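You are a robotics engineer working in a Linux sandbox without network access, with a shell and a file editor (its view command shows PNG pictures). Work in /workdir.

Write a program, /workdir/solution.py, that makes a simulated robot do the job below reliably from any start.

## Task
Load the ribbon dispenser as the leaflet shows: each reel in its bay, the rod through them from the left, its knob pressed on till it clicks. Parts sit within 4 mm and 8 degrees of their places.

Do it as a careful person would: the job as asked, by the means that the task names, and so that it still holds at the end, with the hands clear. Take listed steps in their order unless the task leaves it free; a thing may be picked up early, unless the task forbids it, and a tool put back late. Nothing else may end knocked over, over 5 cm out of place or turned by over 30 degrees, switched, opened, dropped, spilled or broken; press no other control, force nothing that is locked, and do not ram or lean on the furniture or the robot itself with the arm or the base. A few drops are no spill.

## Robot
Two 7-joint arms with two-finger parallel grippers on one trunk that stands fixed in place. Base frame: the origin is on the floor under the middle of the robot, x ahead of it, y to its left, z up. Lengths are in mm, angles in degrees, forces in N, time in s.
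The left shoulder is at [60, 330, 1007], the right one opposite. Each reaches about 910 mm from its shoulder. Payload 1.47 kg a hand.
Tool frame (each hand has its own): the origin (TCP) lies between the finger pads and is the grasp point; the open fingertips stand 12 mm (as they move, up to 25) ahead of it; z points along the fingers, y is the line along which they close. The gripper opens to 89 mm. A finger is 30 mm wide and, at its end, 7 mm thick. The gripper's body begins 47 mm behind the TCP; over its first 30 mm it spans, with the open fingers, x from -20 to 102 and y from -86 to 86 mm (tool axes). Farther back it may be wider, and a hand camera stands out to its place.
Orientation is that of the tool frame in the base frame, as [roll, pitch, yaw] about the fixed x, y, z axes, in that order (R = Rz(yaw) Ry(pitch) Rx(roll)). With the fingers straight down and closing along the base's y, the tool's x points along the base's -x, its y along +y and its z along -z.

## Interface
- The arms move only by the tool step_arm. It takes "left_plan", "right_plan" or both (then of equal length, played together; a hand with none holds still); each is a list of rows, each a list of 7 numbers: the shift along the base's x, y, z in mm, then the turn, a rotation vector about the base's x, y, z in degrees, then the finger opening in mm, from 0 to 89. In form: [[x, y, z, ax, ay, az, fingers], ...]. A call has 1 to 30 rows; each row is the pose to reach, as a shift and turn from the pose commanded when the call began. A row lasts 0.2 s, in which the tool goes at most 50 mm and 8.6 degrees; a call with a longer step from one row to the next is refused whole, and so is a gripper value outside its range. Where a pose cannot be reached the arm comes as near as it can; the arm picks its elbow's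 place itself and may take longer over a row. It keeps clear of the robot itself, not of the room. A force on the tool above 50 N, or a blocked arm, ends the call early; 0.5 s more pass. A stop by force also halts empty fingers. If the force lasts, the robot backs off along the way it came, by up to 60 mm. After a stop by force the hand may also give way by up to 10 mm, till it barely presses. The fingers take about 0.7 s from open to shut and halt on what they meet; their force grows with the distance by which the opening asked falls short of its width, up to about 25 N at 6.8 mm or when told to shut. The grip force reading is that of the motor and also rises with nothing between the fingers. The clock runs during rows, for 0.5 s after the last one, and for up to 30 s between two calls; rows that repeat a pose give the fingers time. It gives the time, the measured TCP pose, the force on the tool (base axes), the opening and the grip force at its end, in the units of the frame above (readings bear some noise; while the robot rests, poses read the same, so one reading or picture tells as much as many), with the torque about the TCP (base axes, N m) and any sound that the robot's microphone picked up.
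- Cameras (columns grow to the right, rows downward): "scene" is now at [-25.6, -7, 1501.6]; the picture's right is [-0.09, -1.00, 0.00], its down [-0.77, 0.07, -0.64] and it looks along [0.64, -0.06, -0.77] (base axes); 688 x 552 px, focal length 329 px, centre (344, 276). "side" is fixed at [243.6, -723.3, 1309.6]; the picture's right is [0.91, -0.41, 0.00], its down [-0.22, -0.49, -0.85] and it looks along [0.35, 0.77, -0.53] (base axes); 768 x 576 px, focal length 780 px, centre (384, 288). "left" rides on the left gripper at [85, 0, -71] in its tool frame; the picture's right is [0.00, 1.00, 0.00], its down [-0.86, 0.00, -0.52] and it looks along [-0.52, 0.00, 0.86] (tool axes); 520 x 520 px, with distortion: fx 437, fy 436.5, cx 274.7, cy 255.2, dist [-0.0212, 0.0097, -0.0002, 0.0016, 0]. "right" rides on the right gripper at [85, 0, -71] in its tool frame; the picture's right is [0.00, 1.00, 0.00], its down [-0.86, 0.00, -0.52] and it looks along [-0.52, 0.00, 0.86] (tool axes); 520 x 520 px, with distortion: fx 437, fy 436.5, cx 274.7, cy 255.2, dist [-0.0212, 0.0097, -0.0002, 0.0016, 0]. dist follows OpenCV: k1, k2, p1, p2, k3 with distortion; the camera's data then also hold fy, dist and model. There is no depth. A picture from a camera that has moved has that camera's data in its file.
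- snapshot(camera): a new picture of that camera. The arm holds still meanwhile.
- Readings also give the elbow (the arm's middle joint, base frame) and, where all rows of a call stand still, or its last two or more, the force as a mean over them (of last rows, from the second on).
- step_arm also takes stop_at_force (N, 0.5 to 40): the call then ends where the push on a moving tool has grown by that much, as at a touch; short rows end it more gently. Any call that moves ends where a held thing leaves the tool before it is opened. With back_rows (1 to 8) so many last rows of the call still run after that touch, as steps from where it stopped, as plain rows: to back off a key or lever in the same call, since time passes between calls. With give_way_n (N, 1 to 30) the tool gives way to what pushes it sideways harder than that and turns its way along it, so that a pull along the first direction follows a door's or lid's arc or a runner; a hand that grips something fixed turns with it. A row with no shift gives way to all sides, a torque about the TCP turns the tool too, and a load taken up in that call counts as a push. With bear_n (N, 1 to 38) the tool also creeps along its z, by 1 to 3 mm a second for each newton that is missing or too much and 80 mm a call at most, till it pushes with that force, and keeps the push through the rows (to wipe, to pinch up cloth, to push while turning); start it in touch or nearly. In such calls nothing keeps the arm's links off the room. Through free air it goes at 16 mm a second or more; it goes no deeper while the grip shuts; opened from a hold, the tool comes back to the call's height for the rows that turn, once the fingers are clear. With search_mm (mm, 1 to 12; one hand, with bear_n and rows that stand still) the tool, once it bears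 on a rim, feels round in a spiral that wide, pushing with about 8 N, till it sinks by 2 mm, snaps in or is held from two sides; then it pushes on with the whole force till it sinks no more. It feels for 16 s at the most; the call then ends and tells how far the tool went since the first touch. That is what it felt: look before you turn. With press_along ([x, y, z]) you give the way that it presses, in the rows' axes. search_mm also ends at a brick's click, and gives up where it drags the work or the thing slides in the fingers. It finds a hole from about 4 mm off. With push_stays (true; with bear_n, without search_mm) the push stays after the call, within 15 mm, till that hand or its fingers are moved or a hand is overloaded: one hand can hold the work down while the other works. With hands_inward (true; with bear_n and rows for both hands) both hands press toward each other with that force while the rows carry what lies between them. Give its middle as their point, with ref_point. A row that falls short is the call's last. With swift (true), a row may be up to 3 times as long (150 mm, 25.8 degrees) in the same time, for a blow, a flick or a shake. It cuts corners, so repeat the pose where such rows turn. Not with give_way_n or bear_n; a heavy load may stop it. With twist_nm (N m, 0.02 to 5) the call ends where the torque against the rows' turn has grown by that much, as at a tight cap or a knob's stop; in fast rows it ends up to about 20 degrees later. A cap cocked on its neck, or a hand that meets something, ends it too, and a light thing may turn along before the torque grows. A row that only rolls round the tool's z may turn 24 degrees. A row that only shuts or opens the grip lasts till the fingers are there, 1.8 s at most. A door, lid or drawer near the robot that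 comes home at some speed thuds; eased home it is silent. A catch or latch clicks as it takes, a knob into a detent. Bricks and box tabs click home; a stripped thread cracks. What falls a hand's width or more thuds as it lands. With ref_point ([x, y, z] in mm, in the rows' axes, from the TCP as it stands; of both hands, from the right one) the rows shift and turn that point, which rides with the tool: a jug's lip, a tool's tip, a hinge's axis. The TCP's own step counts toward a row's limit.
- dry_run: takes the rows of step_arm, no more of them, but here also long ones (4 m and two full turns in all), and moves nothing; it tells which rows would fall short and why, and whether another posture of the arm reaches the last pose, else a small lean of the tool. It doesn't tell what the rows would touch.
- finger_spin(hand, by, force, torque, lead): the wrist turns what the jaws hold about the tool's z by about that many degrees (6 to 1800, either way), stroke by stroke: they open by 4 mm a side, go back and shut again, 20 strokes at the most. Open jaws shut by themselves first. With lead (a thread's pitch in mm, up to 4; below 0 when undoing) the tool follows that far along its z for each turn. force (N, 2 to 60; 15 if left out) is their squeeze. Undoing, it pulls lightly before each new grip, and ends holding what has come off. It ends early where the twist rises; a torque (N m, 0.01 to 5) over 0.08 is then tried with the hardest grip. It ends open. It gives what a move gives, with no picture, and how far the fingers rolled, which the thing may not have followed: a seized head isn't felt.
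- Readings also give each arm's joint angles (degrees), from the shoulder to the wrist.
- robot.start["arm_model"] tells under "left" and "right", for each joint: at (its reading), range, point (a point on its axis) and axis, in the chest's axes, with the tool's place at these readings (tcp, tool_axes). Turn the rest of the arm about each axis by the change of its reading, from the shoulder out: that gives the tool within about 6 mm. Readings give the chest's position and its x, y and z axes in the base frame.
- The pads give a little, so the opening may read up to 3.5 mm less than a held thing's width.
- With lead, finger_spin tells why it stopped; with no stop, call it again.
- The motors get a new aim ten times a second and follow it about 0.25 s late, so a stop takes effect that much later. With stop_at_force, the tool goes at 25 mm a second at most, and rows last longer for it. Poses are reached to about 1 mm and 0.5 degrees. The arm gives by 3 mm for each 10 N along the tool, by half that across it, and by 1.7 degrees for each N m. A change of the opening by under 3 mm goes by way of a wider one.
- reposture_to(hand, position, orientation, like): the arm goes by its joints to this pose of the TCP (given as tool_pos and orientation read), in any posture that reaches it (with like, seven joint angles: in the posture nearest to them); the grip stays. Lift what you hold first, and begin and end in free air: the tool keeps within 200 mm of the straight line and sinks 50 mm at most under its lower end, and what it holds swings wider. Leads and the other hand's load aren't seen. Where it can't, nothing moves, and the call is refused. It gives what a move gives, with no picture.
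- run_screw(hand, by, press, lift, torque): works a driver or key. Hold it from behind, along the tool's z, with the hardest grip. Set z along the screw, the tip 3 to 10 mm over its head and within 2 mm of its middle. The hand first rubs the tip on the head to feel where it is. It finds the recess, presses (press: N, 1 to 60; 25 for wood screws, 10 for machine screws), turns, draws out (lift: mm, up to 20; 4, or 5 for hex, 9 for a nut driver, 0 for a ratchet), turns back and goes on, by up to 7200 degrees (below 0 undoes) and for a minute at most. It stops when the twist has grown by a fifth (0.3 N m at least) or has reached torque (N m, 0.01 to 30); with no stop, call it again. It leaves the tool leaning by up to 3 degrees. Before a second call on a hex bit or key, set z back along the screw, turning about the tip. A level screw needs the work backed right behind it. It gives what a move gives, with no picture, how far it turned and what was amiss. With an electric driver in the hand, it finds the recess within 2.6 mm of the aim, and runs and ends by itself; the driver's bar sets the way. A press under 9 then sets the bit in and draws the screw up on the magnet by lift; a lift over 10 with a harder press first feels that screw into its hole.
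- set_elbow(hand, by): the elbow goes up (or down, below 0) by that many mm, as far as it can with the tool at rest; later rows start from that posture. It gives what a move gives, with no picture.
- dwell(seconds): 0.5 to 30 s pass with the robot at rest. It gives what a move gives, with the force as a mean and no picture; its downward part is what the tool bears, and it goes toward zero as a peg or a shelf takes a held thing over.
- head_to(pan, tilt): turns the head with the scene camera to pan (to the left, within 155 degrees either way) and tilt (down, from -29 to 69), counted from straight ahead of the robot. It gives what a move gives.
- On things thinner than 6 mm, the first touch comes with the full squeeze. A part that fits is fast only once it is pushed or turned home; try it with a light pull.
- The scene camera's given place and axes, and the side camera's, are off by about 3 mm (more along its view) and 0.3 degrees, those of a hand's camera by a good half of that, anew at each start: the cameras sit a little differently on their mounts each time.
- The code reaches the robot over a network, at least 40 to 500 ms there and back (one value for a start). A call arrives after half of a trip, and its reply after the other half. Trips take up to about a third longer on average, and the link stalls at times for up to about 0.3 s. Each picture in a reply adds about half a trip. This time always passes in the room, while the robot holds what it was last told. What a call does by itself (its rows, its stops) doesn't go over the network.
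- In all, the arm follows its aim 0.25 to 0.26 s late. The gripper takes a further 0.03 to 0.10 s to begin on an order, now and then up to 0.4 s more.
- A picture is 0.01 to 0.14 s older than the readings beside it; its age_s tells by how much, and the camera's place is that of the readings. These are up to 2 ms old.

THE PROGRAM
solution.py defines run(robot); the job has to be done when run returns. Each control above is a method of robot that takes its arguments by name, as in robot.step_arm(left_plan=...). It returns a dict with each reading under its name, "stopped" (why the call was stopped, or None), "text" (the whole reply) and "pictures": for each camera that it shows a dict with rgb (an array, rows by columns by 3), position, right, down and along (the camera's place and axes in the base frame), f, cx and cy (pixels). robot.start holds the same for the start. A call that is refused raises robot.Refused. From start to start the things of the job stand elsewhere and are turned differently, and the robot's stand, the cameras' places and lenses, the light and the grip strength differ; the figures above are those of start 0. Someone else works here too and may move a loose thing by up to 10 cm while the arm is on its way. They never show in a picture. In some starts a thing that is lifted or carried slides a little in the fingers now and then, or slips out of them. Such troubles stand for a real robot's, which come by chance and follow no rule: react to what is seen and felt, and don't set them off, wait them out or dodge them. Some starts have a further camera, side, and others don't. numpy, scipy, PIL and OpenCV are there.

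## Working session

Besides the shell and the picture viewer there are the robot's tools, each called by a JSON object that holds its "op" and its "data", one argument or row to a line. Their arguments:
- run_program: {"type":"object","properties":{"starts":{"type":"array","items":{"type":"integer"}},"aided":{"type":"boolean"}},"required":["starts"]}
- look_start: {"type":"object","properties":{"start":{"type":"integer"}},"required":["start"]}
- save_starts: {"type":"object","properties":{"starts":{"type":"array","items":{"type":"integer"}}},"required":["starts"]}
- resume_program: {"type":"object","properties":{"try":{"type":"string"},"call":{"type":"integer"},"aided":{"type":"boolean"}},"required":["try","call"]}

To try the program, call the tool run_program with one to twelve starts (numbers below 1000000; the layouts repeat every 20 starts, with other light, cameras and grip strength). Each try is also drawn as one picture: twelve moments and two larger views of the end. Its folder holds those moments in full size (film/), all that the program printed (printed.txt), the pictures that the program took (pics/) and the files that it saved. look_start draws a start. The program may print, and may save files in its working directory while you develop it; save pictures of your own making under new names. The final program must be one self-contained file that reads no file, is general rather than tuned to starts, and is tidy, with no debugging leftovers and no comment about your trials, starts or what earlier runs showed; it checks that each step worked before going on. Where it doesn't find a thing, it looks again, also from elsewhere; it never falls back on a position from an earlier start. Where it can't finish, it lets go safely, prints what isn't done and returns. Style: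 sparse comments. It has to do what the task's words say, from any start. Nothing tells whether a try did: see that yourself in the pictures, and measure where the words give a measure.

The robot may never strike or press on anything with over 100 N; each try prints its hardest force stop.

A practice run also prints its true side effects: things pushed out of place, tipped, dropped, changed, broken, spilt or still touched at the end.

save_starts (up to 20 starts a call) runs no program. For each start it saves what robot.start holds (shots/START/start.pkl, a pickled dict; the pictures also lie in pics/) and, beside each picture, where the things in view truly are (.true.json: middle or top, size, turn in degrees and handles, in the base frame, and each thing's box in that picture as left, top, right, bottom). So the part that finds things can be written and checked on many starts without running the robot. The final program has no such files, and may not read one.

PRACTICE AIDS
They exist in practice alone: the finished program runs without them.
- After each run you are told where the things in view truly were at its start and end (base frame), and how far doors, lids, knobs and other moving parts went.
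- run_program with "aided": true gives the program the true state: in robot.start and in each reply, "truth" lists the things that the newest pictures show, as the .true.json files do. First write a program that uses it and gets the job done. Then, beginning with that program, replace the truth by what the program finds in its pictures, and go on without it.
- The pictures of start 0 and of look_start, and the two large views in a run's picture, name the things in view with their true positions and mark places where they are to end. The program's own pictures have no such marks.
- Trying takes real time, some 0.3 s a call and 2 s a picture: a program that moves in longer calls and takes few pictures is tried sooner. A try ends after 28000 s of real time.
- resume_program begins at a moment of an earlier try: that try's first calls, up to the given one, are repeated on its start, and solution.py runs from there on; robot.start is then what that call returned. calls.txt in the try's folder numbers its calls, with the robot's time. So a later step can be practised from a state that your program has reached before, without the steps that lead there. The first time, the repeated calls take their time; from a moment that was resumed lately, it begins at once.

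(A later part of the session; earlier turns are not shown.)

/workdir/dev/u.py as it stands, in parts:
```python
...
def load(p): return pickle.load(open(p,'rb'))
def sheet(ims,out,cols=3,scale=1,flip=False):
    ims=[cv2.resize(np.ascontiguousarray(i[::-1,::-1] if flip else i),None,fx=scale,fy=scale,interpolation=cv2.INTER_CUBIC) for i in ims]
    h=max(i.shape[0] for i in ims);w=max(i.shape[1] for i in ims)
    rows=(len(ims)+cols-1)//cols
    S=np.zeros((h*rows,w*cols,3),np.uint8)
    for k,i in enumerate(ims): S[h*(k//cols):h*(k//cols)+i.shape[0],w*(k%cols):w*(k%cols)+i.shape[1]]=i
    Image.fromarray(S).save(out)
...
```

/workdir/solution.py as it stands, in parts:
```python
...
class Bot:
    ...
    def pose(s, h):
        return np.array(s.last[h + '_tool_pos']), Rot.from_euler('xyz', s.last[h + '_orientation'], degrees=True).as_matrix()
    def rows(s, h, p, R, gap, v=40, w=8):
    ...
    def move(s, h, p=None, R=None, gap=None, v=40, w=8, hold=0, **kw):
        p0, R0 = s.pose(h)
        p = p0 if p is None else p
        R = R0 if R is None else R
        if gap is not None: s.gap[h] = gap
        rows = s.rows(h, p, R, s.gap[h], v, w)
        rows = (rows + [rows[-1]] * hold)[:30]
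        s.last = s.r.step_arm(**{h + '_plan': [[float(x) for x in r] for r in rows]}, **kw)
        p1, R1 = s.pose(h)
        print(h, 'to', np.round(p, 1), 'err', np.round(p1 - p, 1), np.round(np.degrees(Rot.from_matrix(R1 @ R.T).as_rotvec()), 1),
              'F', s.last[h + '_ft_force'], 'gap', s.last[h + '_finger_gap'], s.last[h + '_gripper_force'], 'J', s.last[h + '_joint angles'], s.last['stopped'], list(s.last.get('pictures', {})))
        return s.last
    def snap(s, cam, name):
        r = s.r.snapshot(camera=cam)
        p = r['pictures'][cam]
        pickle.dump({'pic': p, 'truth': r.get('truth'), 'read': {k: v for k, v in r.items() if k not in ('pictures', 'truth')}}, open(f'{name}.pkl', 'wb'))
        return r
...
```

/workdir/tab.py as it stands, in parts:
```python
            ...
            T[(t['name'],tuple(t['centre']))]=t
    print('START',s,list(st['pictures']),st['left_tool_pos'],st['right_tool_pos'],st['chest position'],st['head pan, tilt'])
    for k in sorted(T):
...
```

```bash
cd /workdir; cat > dev/base.py <<'E'
import numpy as np, pickle, cv2
from scipy.spatial.transform import Rotation as Rot
np.set_printoptions(suppress=True, linewidth=200, precision=2)

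def rv(v): return Rot.from_rotvec(v, degrees=True).as_matrix()
def log(R): return Rot.from_matrix(R).as_rotvec(degrees=True)
def rz(a): return rv([0, 0, a])
DOWN = np.diag([1., -1, -1])
def tool(yaw, tilt=0, roll=0):
    # camera towards yaw; tilt > 0 raises the camera side
    return rz(yaw) @ rv([roll, 0, 0]) @ rv([0, -tilt, 0]) @ DOWN

class Arm:
    def __init__(s, bot, h):
        s.b = bot; s.h = h; s.gap = 89.
        m = bot.r.start['arm_model'][h]
        s.m = m; s.chest = np.array(bot.r.start['chest position'])
        s.range = np.array(m['range'])
    def pose(s):
        L = s.b.last
        return np.array(L[s.h + '_tool_pos']), Rot.from_euler('xyz', L[s.h + '_orientation'], degrees=True).as_matrix()
    def q(s): return np.array(s.b.last[s.h + '_joint angles'])
    def fk(s, q):
        m = s.m; R = np.eye(3); t = s.chest.copy(); pts = []; axs = []
        for a, p, d in zip(np.array(m['axis']), np.array(m['point']), np.array(q) - m['at']):
            pts.append(R @ p + t); axs.append(R @ a)
            Q = rv(a / np.linalg.norm(a) * d)
            t = t + R @ (p - Q @ p); R = R @ Q
        return R @ m['tcp'] + t, R @ np.array(m['tool_axes']).T, np.array(pts), np.array(axs)
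    def ik(s, p, R, j3=0):
        sg = 1 if s.h == 'right' else -1
        sh = s.chest + s.m['point'][0]
        az = np.degrees(np.arctan2(p[1] - sh[1], p[0] - sh[0]))
        yaw = np.degrees(np.arctan2(R[1, 0], R[0, 0]))
        q = np.array([sg * az, 25, j3, 100, 0, 55, sg * ((az - yaw + 180) % 360 - 180)])
        free = [0, 1, 3, 4, 5, 6]
        for _ in range(60):
            p1, R1, pts, axs = s.fk(q)
            e = np.r_[p - p1, 200 * np.radians(log(R @ R1.T))]
            if np.linalg.norm(e) < .3: break
            J = np.c_[np.cross(axs, p1 - pts), 200 * axs].T[:, free]
            d = np.degrees(np.linalg.solve(J.T @ J + 100 * np.eye(6), J.T @ e))
            q[free] += d * min(1, 15 / np.abs(d).max())
        q[6] = (q[6] + 180) % 360 - 180
        return q, np.linalg.norm(e)
    def path(s, p, R, v=45, w=8):
        p0, R0 = s.pose()
        yaw = lambda M: np.degrees(np.arctan2(-M[0, 1], M[1, 1])) + 180
        y0, y1 = yaw(R0), yaw(R)
        dy = (y1 - y0 + 180) % 360 - 180
        sg = 1 if s.h == 'right' else -1
        if np.linalg.norm(log(R @ R0.T)) > 20 or np.linalg.norm(p - p0) > 60:
            q0 = s.q(); q1, _ = s.ik(p, R)
            want = sg * ((q1[0] - q0[0] - q0[2]) - (q1[6] - q0[6]))
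            dy += 360 * np.round((want - dy) / 360)
        T0, T1 = rz(-y0) @ R0, rz(-y1) @ R
        dt = log(T1 @ T0.T)
        n = int(max(1, np.ceil(np.linalg.norm(p - p0) / v), np.ceil(np.hypot(dy, np.linalg.norm(dt)) / w)))
        return [(p0 + (p - p0) * t, rz(y0 + dy * t) @ rv(dt * t) @ T0) for t in np.arange(1, n + 1) / n]
    def rows(s, path):
        p0, R0 = s.pose()
        return [[float(x) for x in (*(p - p0), *log(R @ R0.T), s.gap)] for p, R in path]
    def move(s, p=None, R=None, gap=None, v=45, w=8, hold=2, quiet=False, **kw):
        p0, R0 = s.pose()
        p = p0 if p is None else np.array(p, float)
        R = R0 if R is None else R
        if gap is not None: s.gap = gap
        path = s.path(p, R, v, w)
        while path:
            part, path = path[:20], path[20:]
            part += [part[-1]] * hold
            s.b.last = s.b.r.step_arm(**{s.h + '_plan': s.rows(part)}, **kw)
            if s.b.last['stopped']: break
        s.show(p, R)
        return s.b.last
    def show(s, p=None, R=None):
        p1, R1 = s.pose(); L = s.b.last; h = s.h
        if p is None: p, R = p1, R1
        print(f"{L['time_s']} {h} to", np.round(p, 1), 'err', np.round(p1 - p, 1), np.round(log(R1 @ R.T), 1),
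              'F', L[h + '_ft_force'], 'M', L[h + '_moment'], 'gap', L[h + '_finger_gap'], L[h + '_gripper_force'], 'J', np.round(s.q()).astype(int).tolist(), L['stopped'] or '',
              {k: v for k, v in L.items() if k not in s.b.r.start and 'joints allow' not in k} or '')
    def home(s, p, R):
        q, e = s.ik(np.array(p, float), R)
        s.b.last = s.b.r.reposture_to(hand=s.h, position=[float(x) for x in p], orientation=Rot.from_matrix(R).as_euler('xyz', degrees=True).tolist(), like=q.tolist())
        print('home', q, e); s.show(np.array(p, float), R)
    def view(s, target, R, dist, name):
        cam = np.array([85., 0, -71]); al = np.array([-0.5174, 0, 0.8557])
        s.move(np.asarray(target) - R @ (cam + al * dist), R)
        return s.b.snap(s.h, name)

class Bot:
    def __init__(s, robot):
        s.r = robot; s.last = robot.start
        s.truth = robot.start.get('truth')
        s.L = Arm(s, 'left'); s.R = Arm(s, 'right')
    def snap(s, cam, name):
        before = s.last
        s.last = s.r.dwell(seconds=.5)
        r = s.r.snapshot(camera=cam)
        p = r['pictures'][cam]; s.truth = r.get('truth')
        pickle.dump({'pic': p, 'cam': cam, 'truth': r.get('truth'), 'before': {k: v for k, v in before.items() if k not in ('pictures', 'truth')}, 'read': {k: v for k, v in s.last.items() if k not in ('pictures', 'truth')}}, open(f'{name}.pkl', 'wb'))
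        return r
    def T(s, name, size=None):
        t = [t for t in s.truth if t['name'] == name and (size is None or t['size'][2] == size)][0]
        return np.array(t['centre']), t['yaw']
E
cat dev/base.py > solution.py; cat >> solution.py <<'E'

def run(robot):
    b = Bot(robot); L, R = b.L, b.R
    c, sy = b.T('ribbon dispenser stand'); kn, _ = b.T('rod knob'); rod, _ = b.T('dispenser rod'); cr, cy = b.T('spool cradle')
    L.move([400, 400, 1050], tool(90))
    R.move([400, -400, 1050], tool(-90))
    L.home([400, 400, 1050], tool(90))
    R.home([400, -400, 1050], tool(-90))
    b.snap('scene', 'scene0')
    for i, (yaw, tilt, d) in enumerate([(-90, 0, 230), (-135, -20, 250), (170, 0, 230), (113, 0, 230), (113, 20, 230), (60, 0, 300)]):
        R.view(c, tool(yaw, tilt), d, f'R{i}')
    R.view(cr + [0, 0, 25], tool(124, 0), 250, 'cr0')
    R.view(cr + [0, 0, 25], tool(124, 20), 220, 'cr1')
    R.view(cr + [0, 0, 25], tool(34, 0), 260, 'cr2')
    R.view(cr + [0, 0, 25], tool(-56, 0), 250, 'cr3')
    R.view(cr + [0, 0, 25], tool(-146, 0), 250, 'cr4')
    R.move([450, -450, 1000], tool(-90))
    for i, (yaw, tilt, d) in enumerate([(113, 0, 230), (113, 25, 300), (150, 0, 230), (200, 0, 230), (270, 0, 230)]):
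        L.view(c, tool(yaw, tilt), d, f'L{i}')
    L.view(kn, tool(270, 0), 180, 'kn0')
    L.view(rod, tool(180, 0), 220, 'kn1')
    L.view(kn, tool(77, 0), 180, 'kn2')
    L.view(kn, tool(77, 20), 180, 'kn3')
    L.view(rod, tool(120, 0), 230, 'kn4')
    L.move([450, 200, 950], tool(90))
    L.move([450, 200, 950], tool(90, 30))
    L.move([420, 170, 900], tool(180, 0, 0) )
    L.move([420, 400, 1000], tool(90, 0, 0) )
    R.move([480, -200, 850], tool(24, 0))
    b.snap('side', 'g0')
    R.move(gap=54, hold=5); b.snap('right', 'f54')
    R.move(gap=22, hold=5); b.snap('right', 'f22')
    R.move([480, -200, 850], tool(-24, 0), gap=89)
    b.snap('side', 'g1'); b.snap('right', 'f89')
    R.move(gap=0, hold=5); b.snap('side', 'g2'); b.snap('right', 'f0')
    R.move([480, -200, 850], tool(-114, 0), gap=89)
    b.snap('side', 'g3')
    R.move(gap=54, hold=5); b.snap('side', 'g4')
    R.move(gap=22, hold=5); b.snap('side', 'g5')
    for g in (0, 22, 54, 62, 89):
        R.move([500, -200, 790], gap=g, hold=5)
        R.move([500, -200, 745], v=5, stop_at_force=3)
        R.move([500, -200, 790])
    p, Rr = R.pose()
    for d in ([.3, 0, 0], [.6, 0, 0], [.6, .3, 0], [.6, .3, .3], [0, 0, 0], [0, 0, 0]):
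        R.move(p + d, Rr)
    print(b.last['text'])
E
```

```text
(no output)
```

{"op": "run_program", "data": {
  "starts": [0],
  "aided": true
}}

```text
start 0: the program ran to its end; ended at 218 s after 131 calls; force stops 0; side effects: none; picture: runs/004_start0/film.png
truly, at the start (base frame, mm): ribbon dispenser stand middle [578.0, -90.0, 774.0], turned -67.0 degrees; satin ribbon reel middle [588.0, -284.0, 777.0], turned -146.0 degrees; satin ribbon reel middle [531.0, -323.0, 777.0], turned -146.0 degrees; satin ribbon reel middle [635.0, -252.0, 777.0], turned -146.0 degrees; dispenser rod middle [549.0, 133.0, 766.0], turned -70.0 degrees; rod knob middle [592.0, 78.0, 764.0], turned 75.0 degrees; rod rest middle [575.0, 123.0, 753.0], turned -103.0 degrees; spool cradle middle [578.0, -291.0, 752.0], turned 34.0 degrees; letter peg middle [475.0, 380.0, 767.0], turned -90.0 degrees; letter peg middle [420.0, 380.0, 767.0], turned -90.0 degrees; letter peg middle [530.0, 380.0, 767.0], turned -90.0 degrees; letter rack middle [475.0, 380.0, 750.0], turned -90.0 degrees
truly, at the end (base frame, mm): ribbon dispenser stand middle [578.0, -90.0, 774.0], turned -67.0 degrees; satin ribbon reel middle [588.0, -284.0, 777.0], turned -146.0 degrees; satin ribbon reel middle [531.0, -323.0, 777.0], turned -146.0 degrees; satin ribbon reel middle [635.0, -252.0, 777.0], turned -146.0 degrees; dispenser rod middle [549.0, 133.0, 766.0], turned -70.0 degrees; rod knob middle [592.0, 78.0, 764.0], turned 75.0 degrees; spool cradle middle [578.0, -291.0, 752.0], turned 34.0 degrees; letter peg middle [420.0, 380.0, 767.0], turned -90.0 degrees; letter peg middle [475.0, 380.0, 767.0], turned -90.0 degrees; letter rack middle [475.0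, 380.0, 750.0], turned -90.0 degrees; letter peg middle [530.0, 380.0, 767.0], turned -90.0 degrees; leaflet middle [794.0, -145.0, 873.0], turned -90.0 degrees; peg holder middle [475.0, 565.0, 758.0], turned -90.0 degrees; stamp handle middle [575.0, 565.0, 790.0], turned -90.0 degrees; rod rest middle [575.0, 123.0, 753.0], turned -103.0 degrees; handle rest middle [575.0, 565.0, 749.0], turned -90.0 degrees
] err [ 0.  -2.1  1.8] [-0.  -0.1  0. ] F [-0.4, 0.1, 0.3] M [0.01, 0.01, 0.02] gap 88.6 0.1 J [21, 15, -5, 131, 2, 34, 129]  {'left_mean force': [0.1, 0.36, 0.15], 'right_mean force': [-0.43, 0.08, 0.49]}
212.2 right to [ 500.3 -202.1  791.8] err [ 0.8  0.9 -0.1] [0. 0. 0.] F [-0.3, 0.7, 0.1] M [-0.05, 0.01, -0.02] gap 88.6 0.2 J [21, 15, -5, 131, 2, 34, 129]  {'left_mean force': [0.14, -0.29, -0.24], 'right_mean force': [0.26, 0.38, -0.53]}
213.5 right to [ 500.6 -202.1  791.8] err [-0.5 -0.2 -0.2] [0. 0. 0.] F [0.5, 0.4, 0.0] M [-0.01, 0.0, -0.03] gap 88.6 0.0 J [21, 15, -5, 131, 2, 34, 129]  {'left_mean force': [-0.06, 0.08, -0.27], 'right_mean force': [0.01, -0.17, -0.07]}
214.7 right to [ 500.6 -201.8  791.8] err [-0.5  0.7 -0.5] [0. 0. 0.] F [-0.2, 0.3, 0.0] M [-0.02, 0.01, -0.02] gap 88.6 0.1 J [21, 15, -5, 131, 2, 34, 129]  {'left_mean force': [-0.02, -0.25, 0.15], 'right_mean force': [-0.02, -0.05, 0.01]}
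215.9 right to [ 500.6 -201.8  792.1] err [-0.5  0.7 -0.7] [0. 0. 0.] F [-0.1, 0.0, -0.4] M [-0.01, 0.02, -0.02] gap 88.6 0.1 J [21, 15, -5, 131, 2, 34, 129]  {'left_mean force': [-0.28, 0.37, 0.08], 'right_mean force': [0.15, 0.19, -0.18]}
217.1 right to [ 500.  -202.1  791.8] err [-0.1 -0.2  0.6] [0. 0. 0.] F [0.8, 0.0, -0.4] M [0.03, 0.0, 0.0] gap 88.6 0.1 J [21, 14, -5, 131, 2, 34, 129]  {'left_mean force': [0.02, -0.23, 0.32], 'right_mean force': [0.04, 0.07, -0.3]}
218.4 right to [ 500.  -202.1  791.8] err [ 0.4  0.  -0.6] [0. 0. 0.] F [1.4, -0.4, -1.1] M [0.03, 0.04, 0.02] gap 88.6 0.1 J [21, 15, -5, 131, 2, 34, 129]  {'left_mean force': [0.07, 0.33, 0.0], 'right_mean force': [0.04, 0.0, -0.15]}
time_s: 218.4
left_tool_pos: [419.0, 398.4, 1000.5]
left_orientation: [179.9, 0.2, 90.1]
left_ft_force: [-0.9, 0.1, 0.5]
left_mean force: [0.07, 0.33, 0.0]
left_moment: [0.0, -0.02, 0.05]
left_finger_gap: 89.0
left_gripper_force: 0.2
left_joint angles: [-5.9, -21.5, -4.4, 132.6, -1.5, 68.7, 80.6]
left_elbow: [-2.3, 327.7, 1298.6]
right_tool_pos: [500.4, -202.1, 791.2]
right_orientation: [-179.9, -0.1, -114.0]
right_ft_force: [1.4, -0.4, -1.1]
right_mean force: [0.04, 0.0, -0.15]
right_moment: [0.03, 0.04, 0.02]
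right_finger_gap: 88.6
right_gripper_force: 0.1
right_joint angles: [21.2, 14.8, -4.9, 131.0, 2.0, 34.3, 128.9]
right_elbow: [177.9, -291.3, 1276.8]
right joints allow a turn about the tool's z of: [50.0, -350.0]
chest position: [0.1, -0.1, 1007.1]
chest axes: [[1.0, 0.0, 0.0], [0.0, 1.0, 0.0], [0.0, 0.0, 1.0]]
head pan, tilt: [-5.3, 50.4]
```

```bash
cd /workdir; grep ' to ' runs/004_start0/printed.txt | sed -e "s/{'left_mean.*//" -e 's/M \[[^]]*\]//' | cut -c1-190 | awk 'NR<=8 || NR>=28' | head -36; python3 - <<'E'
import sys,glob; sys.path.insert(0,'dev')
from u import *
from scipy.spatial.transform import Rotation as Rot
np.set_printoptions(suppress=True,linewidth=200)
for h,N in [('left','L0 L1 L2 L3 L4 kn0 kn1 kn2'),('right','R0 R1 R2 R3 R4 R5 cr2 cr3 f54 f22')]:
  for n in N.split():
    d=load(f'runs/004_start0/{n}.pkl');st=d['read'];p=d['pic']
    R=Rot.from_euler('xyz',st[h+'_orientation'],degrees=True).as_matrix()
    o=(p['position']-st[h+'_tool_pos'])
    print(h,n,np.round(o@R,1),np.round(o-R@[85,0,-70.6],1),np.round(p['along']@R,4),np.round(p['right']@R,4),np.round(np.subtract(st[h+'_tool_pos'],d['before'][h+'_tool_pos']),1))
sheet([load(f'runs/004_start0/g{i}.pkl')['pic']['rgb'][60:576,200:640] for i in range(6)],'v/a.png',3,1.3)
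E
```

```text
8.9 left to [ 400.  400. 1050.] err [ 0.  -2.6  0.6] [-0.3  0.1 -0.1] F [0.0, 0.5, -0.6]  gap 89.0 0.1 J [-21, -26, 8, 128, 4, 78, 75]  
18.0 right to [ 400. -400. 1050.] err [ 1.7 -0.4 -0.7] [0.1 0.2 0. ] F [-0.5, 0.4, -0.3]  gap 88.5 0.1 J [4, -26, -13, 128, -6, 78, 84]  
19.0 left to [ 400.  400. 1050.] err [ 0.   0.6 -0.3] [-0.3  0.1 -0.1] F [-0.1, 0.2, 0.1]  gap 89.0 0.2 J [-13, -26, 1, 128, 1, 78, 78]  
20.2 right to [ 400. -400. 1050.] err [0.1 0.2 0. ] [ 0.1 -0.2  0.1] F [0.6, -1.2, -0.6]  gap 88.5 0.0 J [-12, -26, 0, 128, 0, 78, 78]  
24.3 right to [ 578.  -124.   899.8] err [-2.7  3.2 -1.4] [-0.   0.1 -0. ] F [-0.7, -0.8, -0.1]  gap 88.5 0.1 J [5, 21, 19, 102, -8, 58, 117]  
28.1 right to [ 514.  -154.   893.1] err [ 0.9 -2.4  0.3] [ 0.1  0.1 -0.1] F [0.2, -0.4, -0.1]  gap 88.5 0.1 J [1, -1, 18, 137, 20, 27, 138]  
39.4 right to [544.5 -84.1 899.8] err [ 0.6 -0.9 -0.3] [0.3 0.4 0.2] F [0.2, -0.9, 1.0]  gap 88.5 0.1 J [-19, 28, 53, 104, -25, 61, -127]  
43.3 right to [564.7 -58.7 899.8] err [ 0.8  0.8 -0.7] [-0.2  0.2 -0. ] F [0.5, 0.2, 0.5]  gap 88.5 0.1 J [-5, 29, 40, 96, -21, 62, -71]  
131.5 left to [450. 200. 950.] err [ 0.6 -0.9  0.2] [-0.   0.2  0.2] F [-0.6, -0.8, 0.0]  gap 89.0 0.0 J [-2, 2, 35, 119, -27, 78, 133]  
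140.3 left to [420. 170. 900.] err [0.1 0.6 0.8] [-0.1 -0.3  0.1] F [-0.3, -0.5, 0.4]  gap 89.0 0.0 J [47, -10, -23, 139, -5, 50, -152]  
149.2 left to [ 420.  400. 1000.] err [-1.  -1.5  0.5] [-0.2 -0.1  0.1] F [0.1, -0.4, 0.2]  gap 89.0 0.2 J [-6, -22, -4, 133, -2, 69, 81]  
153.3 right to [ 480. -200.  850.] err [ 3.  -0.9 -3.6] [-0.  -0.   0.1] F [-0.2, 0.6, -0.3]  gap 88.5 0.1 J [16, 5, 1, 133, 0, 42, -7]  
157.0 right to [ 483.  -200.9  846.4] err [0. 0. 0.] [0. 0. 0.] F [0.0, 0.2, 0.3]  gap 54.0 0.1 J [16, 5, 1, 133, 0, 42, -7]  
160.6 right to [ 482.9 -200.9  846.4] err [0. 0. 0.] [0. 0. 0.] F [-0.3, 0.7, 0.4]  gap 21.9 0.0 J [16, 5, 1, 133, 0, 42, -7]  
164.3 right to [ 480. -200.  850.] err [0.4 0.6 1.8] [-0.4  0.2  0.3] F [0.1, 0.5, -0.1]  gap 88.6 0.0 J [18, 4, 0, 132, 0, 44, 41]  
169.4 right to [ 480.4 -199.4  851.7] err [0. 0. 0.] [0. 0. 0.] F [-0.5, -0.3, -0.1]  gap 0.1 19.7 J [18, 4, 0, 132, 0, 44, 41]  
175.5 right to [ 480. -200.  850.] err [-0.7  0.2  0.6] [-0.1 -0.1 -0.1] F [0.0, 0.2, -0.2]  gap 88.8 0.0 J [21, 4, -4, 133, 0, 43, 131]  
179.0 right to [ 479.3 -199.8  850.6] err [0. 0. 0.] [0. 0. 0.] F [-0.1, -1.3, 0.3]  gap 53.9 0.1 J [21, 4, -4, 133, 0, 43, 131]  
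182.6 right to [ 479.3 -199.8  850.6] err [0. 0. 0.] [0. 0. 0.] F [0.1, 0.6, -0.5]  gap 21.8 0.0 J [21, 4, -4, 133, 0, 43, 131]  
185.9 right to [ 500. -200.  790.] err [ 1.3 -2.1 -1.2] [0. 0. 0.] F [-0.9, 0.8, 0.4]  gap 0.1 20.4 J [20, 15, -4, 131, 1, 34, 129]  
188.0 right to [ 500. -200.  745.] err [-0.2  2.  19.4] [0. 0. 0.] F [-0.6, -0.5, 0.8]  gap 0.1 20.3 J [20, 19, -3, 131, 2, 30, 129] stopped in row 7 (right hand): the force on the tool chan
189.2 right to [ 500. -200.  790.] err [-1.6  0.  -1.1] [0. 0. 0.] F [-0.1, 0.5, -0.1]  gap 0.1 20.5 J [20, 15, -4, 131, 2, 34, 130]  
191.1 right to [ 500. -200.  790.] err [ 0.6 -1.  -0.1] [0. 0. 0.] F [0.1, 0.0, -0.5]  gap 21.8 0.1 J [20, 15, -4, 131, 2, 34, 129]  
193.1 right to [ 500. -200.  745.] err [ 1.3 -0.2 20.1] [0. 0. 0.] F [-0.1, 0.2, 1.4]  gap 21.8 0.1 J [20, 19, -4, 131, 2, 30, 129] stopped in row 7 (right hand): the force on the tool chang
194.3 right to [ 500. -200.  790.] err [-0.3 -0.4 -2.2] [0. 0. 0.] F [0.0, -0.4, -0.4]  gap 21.8 0.1 J [20, 15, -4, 131, 2, 34, 129]  
196.2 right to [ 500. -200.  790.] err [-0.6  0.7  0.8] [0. 0. 0.] F [-0.1, 0.8, 0.5]  gap 54.4 0.0 J [20, 15, -4, 131, 2, 34, 130]  
198.5 right to [ 500. -200.  745.] err [ 0.3  0.2 17.2] [0. 0. 0.] F [0.4, -0.3, 1.4]  gap 54.4 1.1 J [20, 19, -4, 131, 2, 30, 129] stopped in row 8 (right hand): the force on the tool chang
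199.7 right to [ 500. -200.  790.] err [-0.1 -1.9  0.4] [0. 0. 0.] F [1.2, 0.1, -0.5]  gap 54.4 0.1 J [21, 15, -4, 131, 2, 34, 129]  
201.6 right to [ 500. -200.  790.] err [0.1 0.1 0.5] [0. 0. 0.] F [1.0, 0.3, 0.7]  gap 61.9 0.1 J [21, 15, -4, 131, 2, 34, 129]  
203.9 right to [ 500. -200.  745.] err [-0.4  2.  15.9] [ 0.   0.1 -0. ] F [0.0, 0.6, 0.1]  gap 61.9 0.1 J [21, 19, -4, 131, 2, 30, 129] stopped in row 8 (right hand): the force on the tool 
205.1 right to [ 500. -200.  790.] err [-0.7  0.3 -1.8] [-0.  -0.1  0. ] F [-0.1, 0.4, -0.7]  gap 61.9 0.0 J [21, 15, -4, 131, 2, 34, 129]  
207.0 right to [ 500. -200.  790.] err [-0.1  0.3  0.7] [0. 0. 0.] F [-0.1, 0.6, 0.1]  gap 88.6 0.0 J [21, 15, -4, 131, 2, 34, 129]  
209.7 right to [ 500. -200.  745.] err [ 1.1 -0.2  7.1] [ 0.   0.1 -0. ] F [-0.7, -0.5, 0.3]  gap 88.6 0.2 J [21, 21, -4, 131, 3, 29, 128] stopped in row 10 (right hand): the force on the to
211.0 right to [ 500. -200.  790.] err [ 0.  -2.1  1.8] [-0.  -0.1  0. ] F [-0.4, 0.1, 0.3]  gap 88.6 0.1 J [21, 15, -5, 131, 2, 34, 129]  
212.2 right to [ 500.3 -202.1  791.8] err [ 0.8  0.9 -0.1] [0. 0. 0.] F [-0.3, 0.7, 0.1]  gap 88.6 0.2 J [21, 15, -5, 131, 2, 34, 129]  
213.5 right to [ 500.6 -202.1  791.8] err [-0.5 -0.2 -0.2] [0. 0. 0.] F [0.5, 0.4, 0.0]  gap 88.6 0.0 J [21, 15, -5, 131, 2, 34, 129]  
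left L0 [ 83.9  -0.1 -71. ] [ 0.4 -1.   0.4] [-0.518   0.0002  0.8555] [ 0.0003  1.     -0.    ] [0.1 0.3 0.1]
left L1 [ 84.   -0.2 -71.4] [ 0.3 -1.1  0.6] [-0.5169  0.0004  0.8561] [ 0.0003  0.9999 -0.0004] [-0.2  0.   0.8]
left L2 [ 84.2  -0.8 -71. ] [ 0.3 -1.   0.4] [-0.5179  0.0007  0.8554] [-0.0001  1.     -0.0009] [0. 0. 0.]
left L3 [ 85.2  -1.2 -71.2] [ 0.2 -1.2  0.6] [-0.5183  0.0001  0.8552] [0.0008 1.     0.0004] [0.1 0.1 0. ]
left L4 [ 86.1  -0.3 -71.2] [ 0.3 -1.1  0.6] [-0.5169 -0.0006  0.8561] [-0.0005  1.      0.0005] [-0.1 -0.1  0.1]
left kn0 [ 86.2  -0.3 -71.3] [ 0.3 -1.2  0.7] [-0.5169 -0.0003  0.856 ] [0.0008 1.     0.0008] [ 0.1  0.  -0.1]
left kn1 [ 84.5  -1.5 -70.8] [ 0.5 -1.5  0.2] [-0.5175  0.0003  0.8556] [0.001  1.     0.0002] [0.1 0.  0.1]
left kn2 [ 84.1   0.4 -71.1] [ 0.2 -1.   0.5] [-0.5171  0.001   0.8559] [ 0.0006  1.     -0.0009] [-0.1  0.   0. ]
right R0 [ 84.5   0.5 -70. ] [-0.5  0.5 -0.6] [-0.5171 -0.0004  0.8559] [0.0003 1.     0.0006] [-0.1 -0.2  0.1]
right R1 [ 85.2   0.8 -69.8] [-0.5  0.6 -0.8] [-0.5175 -0.0002  0.8558] [-0.0003  1.      0.0001] [ 0.   0.1 -0.1]
right R2 [ 85.3   0.8 -69.9] [-0.1  0.8 -0.7] [-0.5177  0.0009  0.8555] [ 0.0006  1.     -0.0007] [ 0.  -0.1  0.1]
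right R3 [ 85.9   0.  -70.1] [-0.3  0.9 -0.6] [-0.5182  0.0008  0.8553] [-0.0005  1.     -0.0012] [0. 0. 0.]
right R4 [ 85.3  -0.2 -69.8] [-0.4  0.4 -0.6] [-0.5175 -0.      0.8557] [0.0007 1.     0.0004] [ 0.   0.  -0.1]
right R5 [ 85.5  -0.7 -70. ] [-0.3  0.7 -0.6] [-0.5174  0.0007  0.8558] [-0.0003  0.9999 -0.001 ] [-0.1  0.1  0. ]
right cr2 [ 84.9  -0.8 -70.1] [-0.5  0.6 -0.5] [-0.5172  0.0004  0.8558] [0.0007 1.     0.0001] [ 0.2 -0.1  0.2]
right cr3 [ 84.4   0.  -69.9] [-0.3  0.5 -0.6] [-0.5167  0.0007  0.8562] [ 0.0003  1.     -0.0006] [ 0.1  0.  -0.1]
right f54 [ 85.1  -0.6 -70. ] [-0.2  0.6 -0.6] [-0.5169 -0.0005  0.8561] [-0.0004  1.      0.0003] [-0.1  0.   0. ]
right f22 [ 85.1  -0.6 -70. ] [-0.2  0.6 -0.6] [-0.5169 -0.0005  0.8561] [-0.0004  1.      0.0004] [0. 0. 0.]
```

View /workdir/v/a.png

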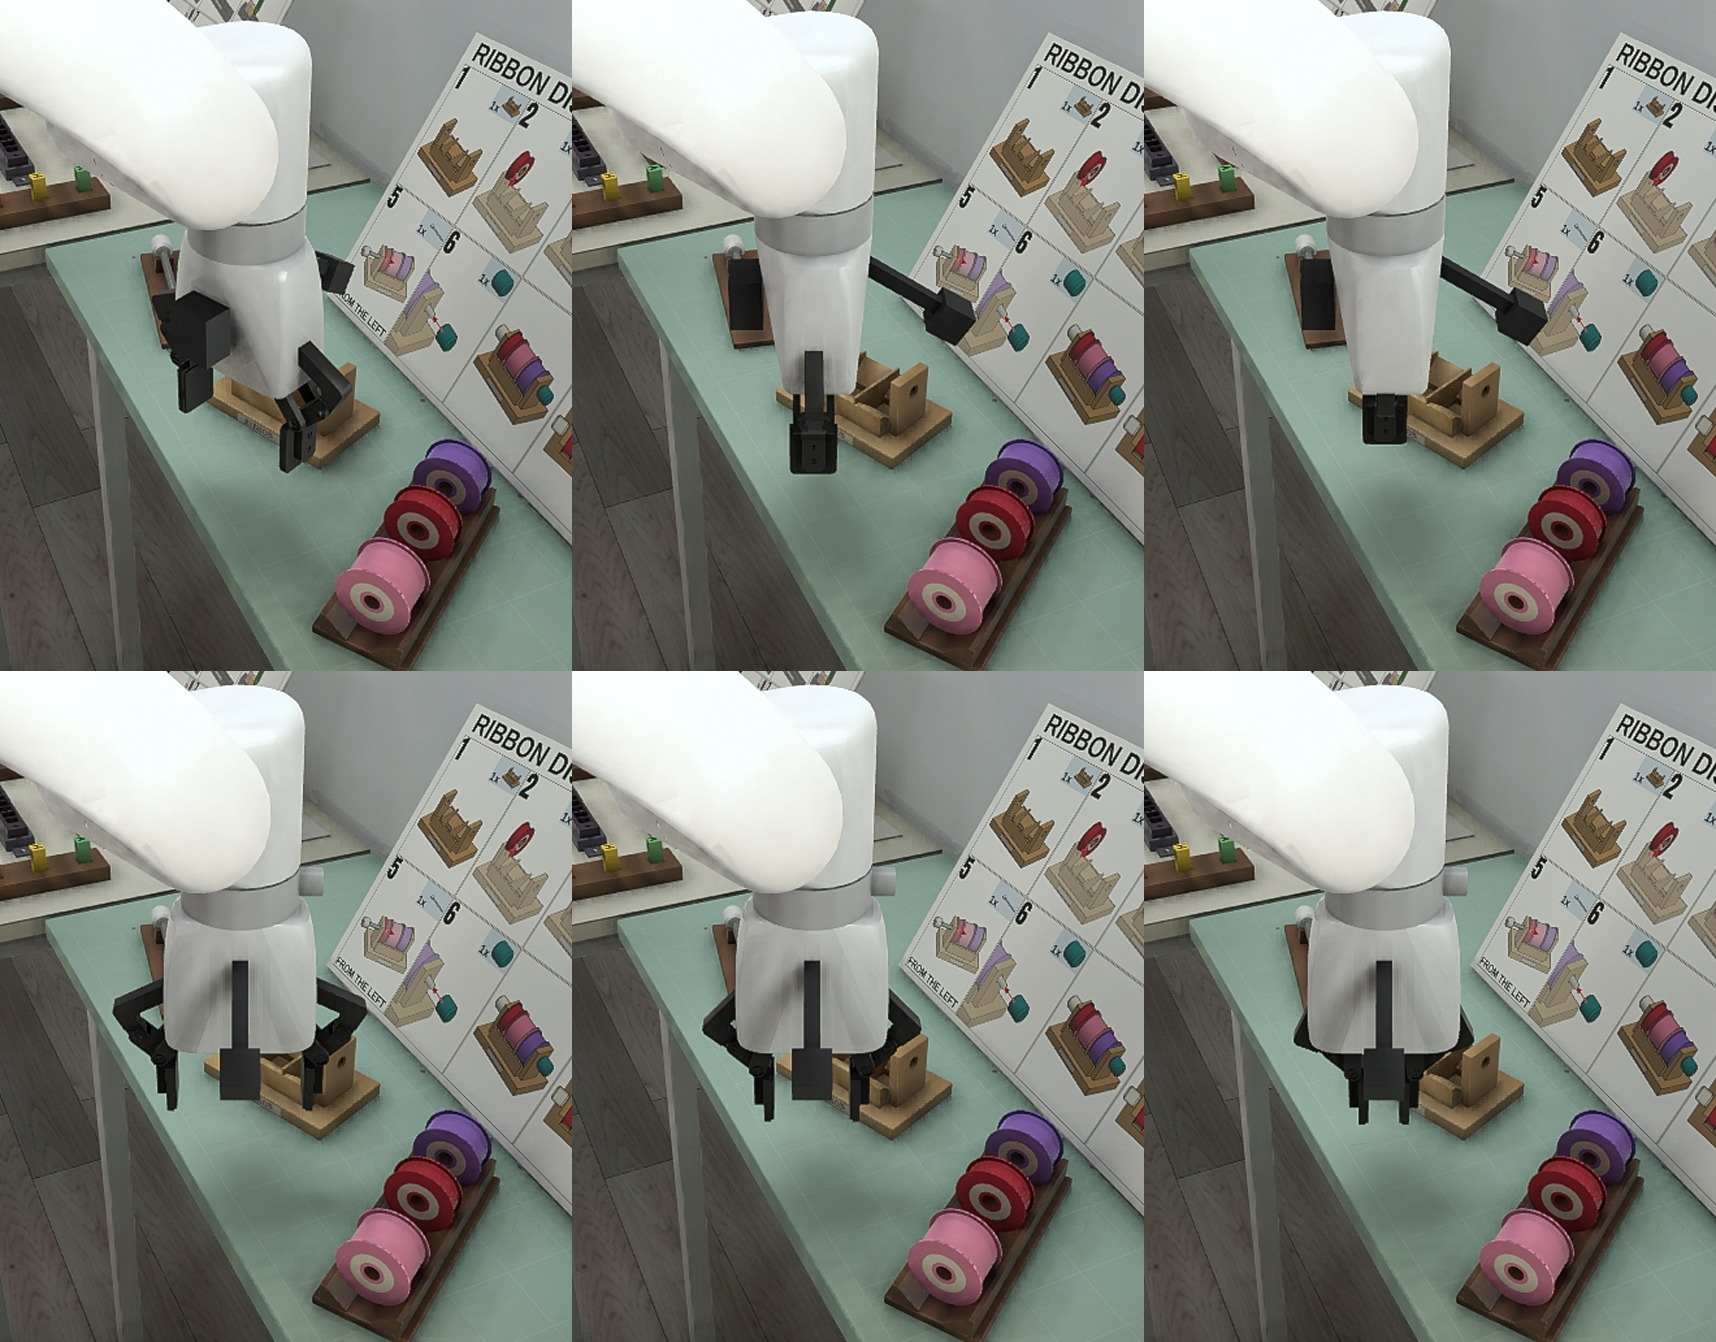

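```bash
cd /workdir; cat dev/base.py > solution.py; cat >> solution.py <<'E'

def run(robot):
    b = Bot(robot); L, R = b.L, b.R
    R.move([560, -100, 900], tool(90))
    f = open('log.txt', 'w')
    p0, R0 = R.pose(); c = np.zeros(6)
    def step(d, n=1, hold=0, **kw):
        d = np.r_[d, np.zeros(6 - len(d))]
        rows = [[*map(float, d * (i + 1) / n), 89.] for i in range(n)]
        b.last = robot.step_arm(right_plan=rows + [rows[-1]] * hold, **kw)
        c[:] += d; p, Rr = R.pose()
        print(d, 'm-c', np.round(p - p0 - c[:3], 1), np.round(log(Rr @ R0.T) - c[3:], 1), R.q(), file=f)
    for ax in range(3):
        e = np.eye(3)[ax]
        for s in (1, -1):
            for i in range(4): step(e * .5 * s)
    for i in range(3):
        step([0, 0, 20], 2); step([0, 0, -20], 2)
    for i in range(3):
        step([0, 0, -5], 2, 3)
    for i in range(3):
        step([0, 0, -5], 5, 0, stop_at_force=5)
    step([0, 0, 0]); step([0, 0, 0], hold=10)
    for i in range(3): step([0, 0, 0, 0, 0, .3])
    for i in range(3): step([0, 0, .02])
    for i in range(3): step([0, 0, .1])
    f.close()
E
```

```text
(no output)
```

{"op": "run_program", "data": {
  "starts": [0],
  "aided": true
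}}

```text
start 0: the program ran to its end; ended at 51 s after 48 calls; force stops 0; side effects: none; picture: runs/005_start0/film.png
truly, at the start (base frame, mm): ribbon dispenser stand middle [578.0, -90.0, 774.0], turned -67.0 degrees; satin ribbon reel middle [588.0, -284.0, 777.0], turned -146.0 degrees; satin ribbon reel middle [531.0, -323.0, 777.0], turned -146.0 degrees; satin ribbon reel middle [635.0, -252.0, 777.0], turned -146.0 degrees; dispenser rod middle [549.0, 133.0, 766.0], turned -70.0 degrees; rod knob middle [592.0, 78.0, 764.0], turned 75.0 degrees; rod rest middle [575.0, 123.0, 753.0], turned -103.0 degrees; spool cradle middle [578.0, -291.0, 752.0], turned 34.0 degrees; letter peg middle [475.0, 380.0, 767.0], turned -90.0 degrees; letter peg middle [420.0, 380.0, 767.0], turned -90.0 degrees; letter peg middle [530.0, 380.0, 767.0], turned -90.0 degrees; letter rack middle [475.0, 380.0, 750.0], turned -90.0 degrees
truly, at the end (base frame, mm): ribbon dispenser stand middle [578.0, -90.0, 774.0], turned -67.0 degrees; satin ribbon reel middle [588.0, -284.0, 777.0], turned -146.0 degrees; satin ribbon reel middle [531.0, -323.0, 777.0], turned -146.0 degrees; satin ribbon reel middle [635.0, -252.0, 777.0], turned -146.0 degrees; dispenser rod middle [549.0, 133.0, 766.0], turned -70.0 degrees; rod knob middle [592.0, 78.0, 764.0], turned 75.0 degrees; spool cradle middle [578.0, -291.0, 752.0], turned 34.0 degrees; leaflet middle [794.0, -145.0, 873.0], turned -90.0 degrees; rod rest middle [575.0, 123.0, 753.0], turned -103.0 degrees; letter peg middle [475.0, 380.0, 767.0], turned -90.0 degrees; letter peg middle [420.0, 380.0, 767.0], turned -90.0 degrees; letter peg middle [530.0, 380.0, 767.0], turned -90.0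 degrees; letter rack middle [475.0, 380.0, 750.0], turned -90.0 degrees
3.4 right to [ 560. -100.  900.] err [-0.8 -0.4  2.2] [-0.2 -0.   0.1] F [-0.7, 0.7, -0.3] M [0.02, -0.01, 0.0] gap 88.5 0.1 J [70, 28, -53, 103, 25, 62, -82]  {'left_mean force': [-0.05, 0.05, -0.38], 'right_mean force': [0.24, 0.48, -0.35]}
```

```bash
cd /workdir; cat runs/005_start0/log.txt | sed -e 's/  */ /g'
```

```text
[0.5 0. 0. 0. 0. 0. ] m-c [-0.5 -0.2 -1.3] [0. 0. 0.] [ 69.7 28.3 -52.8 103. 25.2 61.6 -82.3]
[0.5 0. 0. 0. 0. 0. ] m-c [ 0.1 -0.2 -1.2] [0. 0. 0.] [ 69.5 28.5 -52.7 102.7 25.3 61.6 -82.4]
[0.5 0. 0. 0. 0. 0. ] m-c [ 0.2 -0.2 -1.5] [0. 0. 0.] [ 69.3 28.7 -52.6 102.5 25.4 61.7 -82.5]
[0.5 0. 0. 0. 0. 0. ] m-c [-0.1 -0.4 -2.4] [0. 0. 0.] [ 69.2 28.7 -52.5 102.6 25.5 61.6 -82.5]
[-0.5 -0. -0. 0. 0. 0. ] m-c [ 0.4 -0.4 -2.3] [0. 0. 0.] [ 69.2 28.7 -52.5 102.6 25.5 61.6 -82.5]
[-0.5 -0. -0. 0. 0. 0. ] m-c [ 0.1 0.7 -2.3] [0. 0. 0.] [ 69.4 28.6 -52.5 102.7 25.4 61.5 -82.3]
[-0.5 -0. -0. 0. 0. 0. ] m-c [ 0.5 -0.2 -2.5] [0. 0. 0.] [ 69.4 28.5 -52.5 102.8 25.4 61.5 -82.4]
[-0.5 -0. -0. 0. 0. 0. ] m-c [ 0.2 -0.4 -2.1] [0. 0. 0.] [ 69.5 28.4 -52.6 103. 25.2 61.5 -82.3]
[0. 0.5 0. 0. 0. 0. ] m-c [ 0.5 0.6 -2.1] [0. 0. 0.] [ 69.5 28.5 -52.5 102.8 25.3 61.5 -82.2]
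[0. 0.5 0. 0. 0. 0. ] m-c [ 0.5 -0.1 -2.1] [0. 0. 0.] [ 69.5 28.5 -52.5 102.8 25.3 61.5 -82.2]
[0. 0.5 0. 0. 0. 0. ] m-c [ 0.6 -0.6 -2.1] [0. 0. 0.] [ 69.5 28.5 -52.5 102.8 25.3 61.5 -82.2]
[0. 0.5 0. 0. 0. 0. ] m-c [ 0.6 -0.2 -1.9] [0. 0. 0.] [ 69.5 28.6 -52.4 102.7 25.3 61.6 -82.2]
[-0. -0.5 -0. 0. 0. 0. ] m-c [ 0.6 0.2 -1.9] [0. 0. 0.] [ 69.5 28.5 -52.4 102.7 25.3 61.6 -82.2]
[-0. -0.5 -0. 0. 0. 0. ] m-c [ 0.6 0.7 -1.9] [0. 0. 0.] [ 69.5 28.5 -52.4 102.7 25.3 61.6 -82.2]
[-0. -0.5 -0. 0. 0. 0. ] m-c [ 0.6 0.3 -1.9] [0. 0. 0.] [ 69.5 28.4 -52.5 102.8 25.3 61.5 -82.2]
[-0. -0.5 -0. 0. 0. 0. ] m-c [ 0.3 -0.2 -2.9] [0. 0. 0.] [ 69.4 28.4 -52.4 103. 25.3 61.3 -82.3]
[0. 0. 0.5 0. 0. 0. ] m-c [ 0.9 -0.2 -2.9] [-0. 0.1 -0. ] [ 69.3 28.5 -52.4 102.8 25.3 61.5 -82.3]
[0. 0. 0.5 0. 0. 0. ] m-c [ 0.9 0. -3.2] [0. 0. 0.] [ 69.3 28.4 -52.4 102.9 25.2 61.4 -82.3]
[0. 0. 0.5 0. 0. 0. ] m-c [ 0.8 -0.1 -2.6] [0. 0. 0.] [ 69.4 28.3 -52.4 102.8 25.1 61.6 -82.3]
[0. 0. 0.5 0. 0. 0. ] m-c [ 0.7 -0.1 -2. ] [0. 0. 0.] [ 69.4 28.2 -52.5 102.7 25.1 61.7 -82.2]
[-0. -0. -0.5 0. 0. 0. ] m-c [ 0.9 1. -2.7] [0. 0. 0.] [ 69.3 28.4 -52.3 102.6 25.2 61.6 -82.2]
[-0. -0. -0.5 0. 0. 0. ] m-c [ 0.9 1. -2. ] [0. 0. 0.] [ 69.3 28.4 -52.3 102.6 25.2 61.6 -82.2]
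[-0. -0. -0.5 0. 0. 0. ] m-c [ 0.9 0.1 -2.9] [0. 0. 0.] [ 69.2 28.5 -52.3 102.8 25.2 61.4 -82.3]
[-0. -0. -0.5 0. 0. 0. ] m-c [ 0.9 0.1 -2.1] [0. 0. 0.] [ 69.2 28.4 -52.3 102.8 25.2 61.5 -82.3]
[ 0. 0. 20. 0. 0. 0.] m-c [ 1.1 -0.4 -3.7] [0. 0. 0.] [ 69.5 26.9 -52.9 101.4 23.6 63.7 -81.3]
[ 0. 0. -20. 0. 0. 0.] m-c [ 2. 0.2 -4. ] [-0. 0.1 -0. ] [ 69.4 29. -52.7 102.7 25.9 61.5 -82.7]
[ 0. 0. 20. 0. 0. 0.] m-c [ 1.5 0.8 -3.5] [ 0. -0. 0.1] [ 69.9 27.3 -53.4 101.2 24.1 63.9 -81.5]
[ 0. 0. -20. 0. 0. 0.] m-c [ 1.1 0.3 -3.3] [-0. -0. 0.] [ 69. 28.5 -52. 102.7 25.2 61.4 -82.2]
[ 0. 0. 20. 0. 0. 0.] m-c [ 0.1 0.7 -3. ] [0.1 0. 0. ] [ 70.7 27.4 -54.3 101.5 24.4 63.9 -81.7]
[ 0. 0. -20. 0. 0. 0.] m-c [-0.3 0.8 -2.7] [-0. 0.1 -0. ] [ 69.9 28.6 -52.9 103. 25.5 61.5 -82.4]
[ 0. 0. -5. 0. 0. 0.] m-c [ 0.8 0.7 -2.3] [-0. -0. 0.] [ 69.4 29.1 -52.4 103.1 25.9 60.9 -82.7]
[ 0. 0. -5. 0. 0. 0.] m-c [ 1.2 1.9 -2.2] [-0. -0. 0.] [ 69.2 29.5 -52. 103.2 26.3 60.4 -82.8]
[ 0. 0. -5. 0. 0. 0.] m-c [ 1.6 0.5 -2.3] [-0. -0. 0.] [ 68.7 29.9 -51.6 103.6 26.7 59.7 -83.2]
[ 0. 0. -5. 0. 0. 0.] m-c [ 0.9 0.4 -1.5] [-0. -0. 0.] [ 68.7 30.1 -51.3 104. 26.9 59.2 -83.3]
[ 0. 0. -5. 0. 0. 0.] m-c [ 0.7 -0.7 -1. ] [-0. -0. 0.] [ 68.5 30.2 -51. 104.5 27.1 58.5 -83.6]
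[ 0. 0. -5. 0. 0. 0.] m-c [ 0.1 -0.4 -1.6] [-0. -0. 0.] [ 68.2 30.6 -50.5 104.9 27.5 57.8 -83.7]
[0. 0. 0. 0. 0. 0.] m-c [ 0.1 -0.4 -1.5] [-0. -0. 0.] [ 68.2 30.6 -50.6 104.9 27.5 57.8 -83.7]
[0. 0. 0. 0. 0. 0.] m-c [ 0. -0.4 -1.5] [-0. -0. 0.] [ 68.2 30.6 -50.6 104.9 27.5 57.8 -83.7]
[0. 0. 0. 0. 0. 0.3] m-c [ 0. -0.4 -1.5] [-0. -0. -0.3] [ 68.2 30.6 -50.6 104.9 27.5 57.8 -83.7]
[0. 0. 0. 0. 0. 0.3] m-c [ 0.1 -0.5 -1.5] [ 0. -0. -0.1] [ 68.1 30.5 -50.4 104.9 27.4 57.8 -84.1]
[0. 0. 0. 0. 0. 0.3] m-c [ 0.1 -0.4 -1.5] [ 0. -0. -0.4] [ 68.2 30.5 -50.4 104.9 27.4 57.8 -84.2]
[0. 0. 0.02 0. 0. 0. ] m-c [ 0. -0.4 -1.5] [ 0. -0. -0.4] [ 68.2 30.5 -50.4 104.9 27.4 57.8 -84.2]
[0. 0. 0.02 0. 0. 0. ] m-c [ 0. -0.4 -1.5] [ 0. -0. -0.4] [ 68.2 30.5 -50.4 104.9 27.4 57.8 -84.2]
[0. 0. 0.02 0. 0. 0. ] m-c [ 0. -0.4 -1.6] [ 0. -0. -0.4] [ 68.2 30.5 -50.4 104.9 27.4 57.8 -84.2]
[0. 0. 0.1 0. 0. 0. ] m-c [ 1.2 -0.3 -1.7] [ 0. -0. -0.4] [ 67.9 30.7 -50.3 104.7 27.4 57.9 -84.2]
[0. 0. 0.1 0. 0. 0. ] m-c [ 0.2 0.1 -1.8] [ 0. -0. -0.3] [ 68.1 30.5 -50.4 104.9 27.3 57.7 -84.1]
[0. 0. 0.1 0. 0. 0. ] m-c [ 1.1 -0.2 -2.8] [ 0. -0. -0.4] [ 67.9 30.7 -50.2 104.7 27.5 57.7 -84.3]
```

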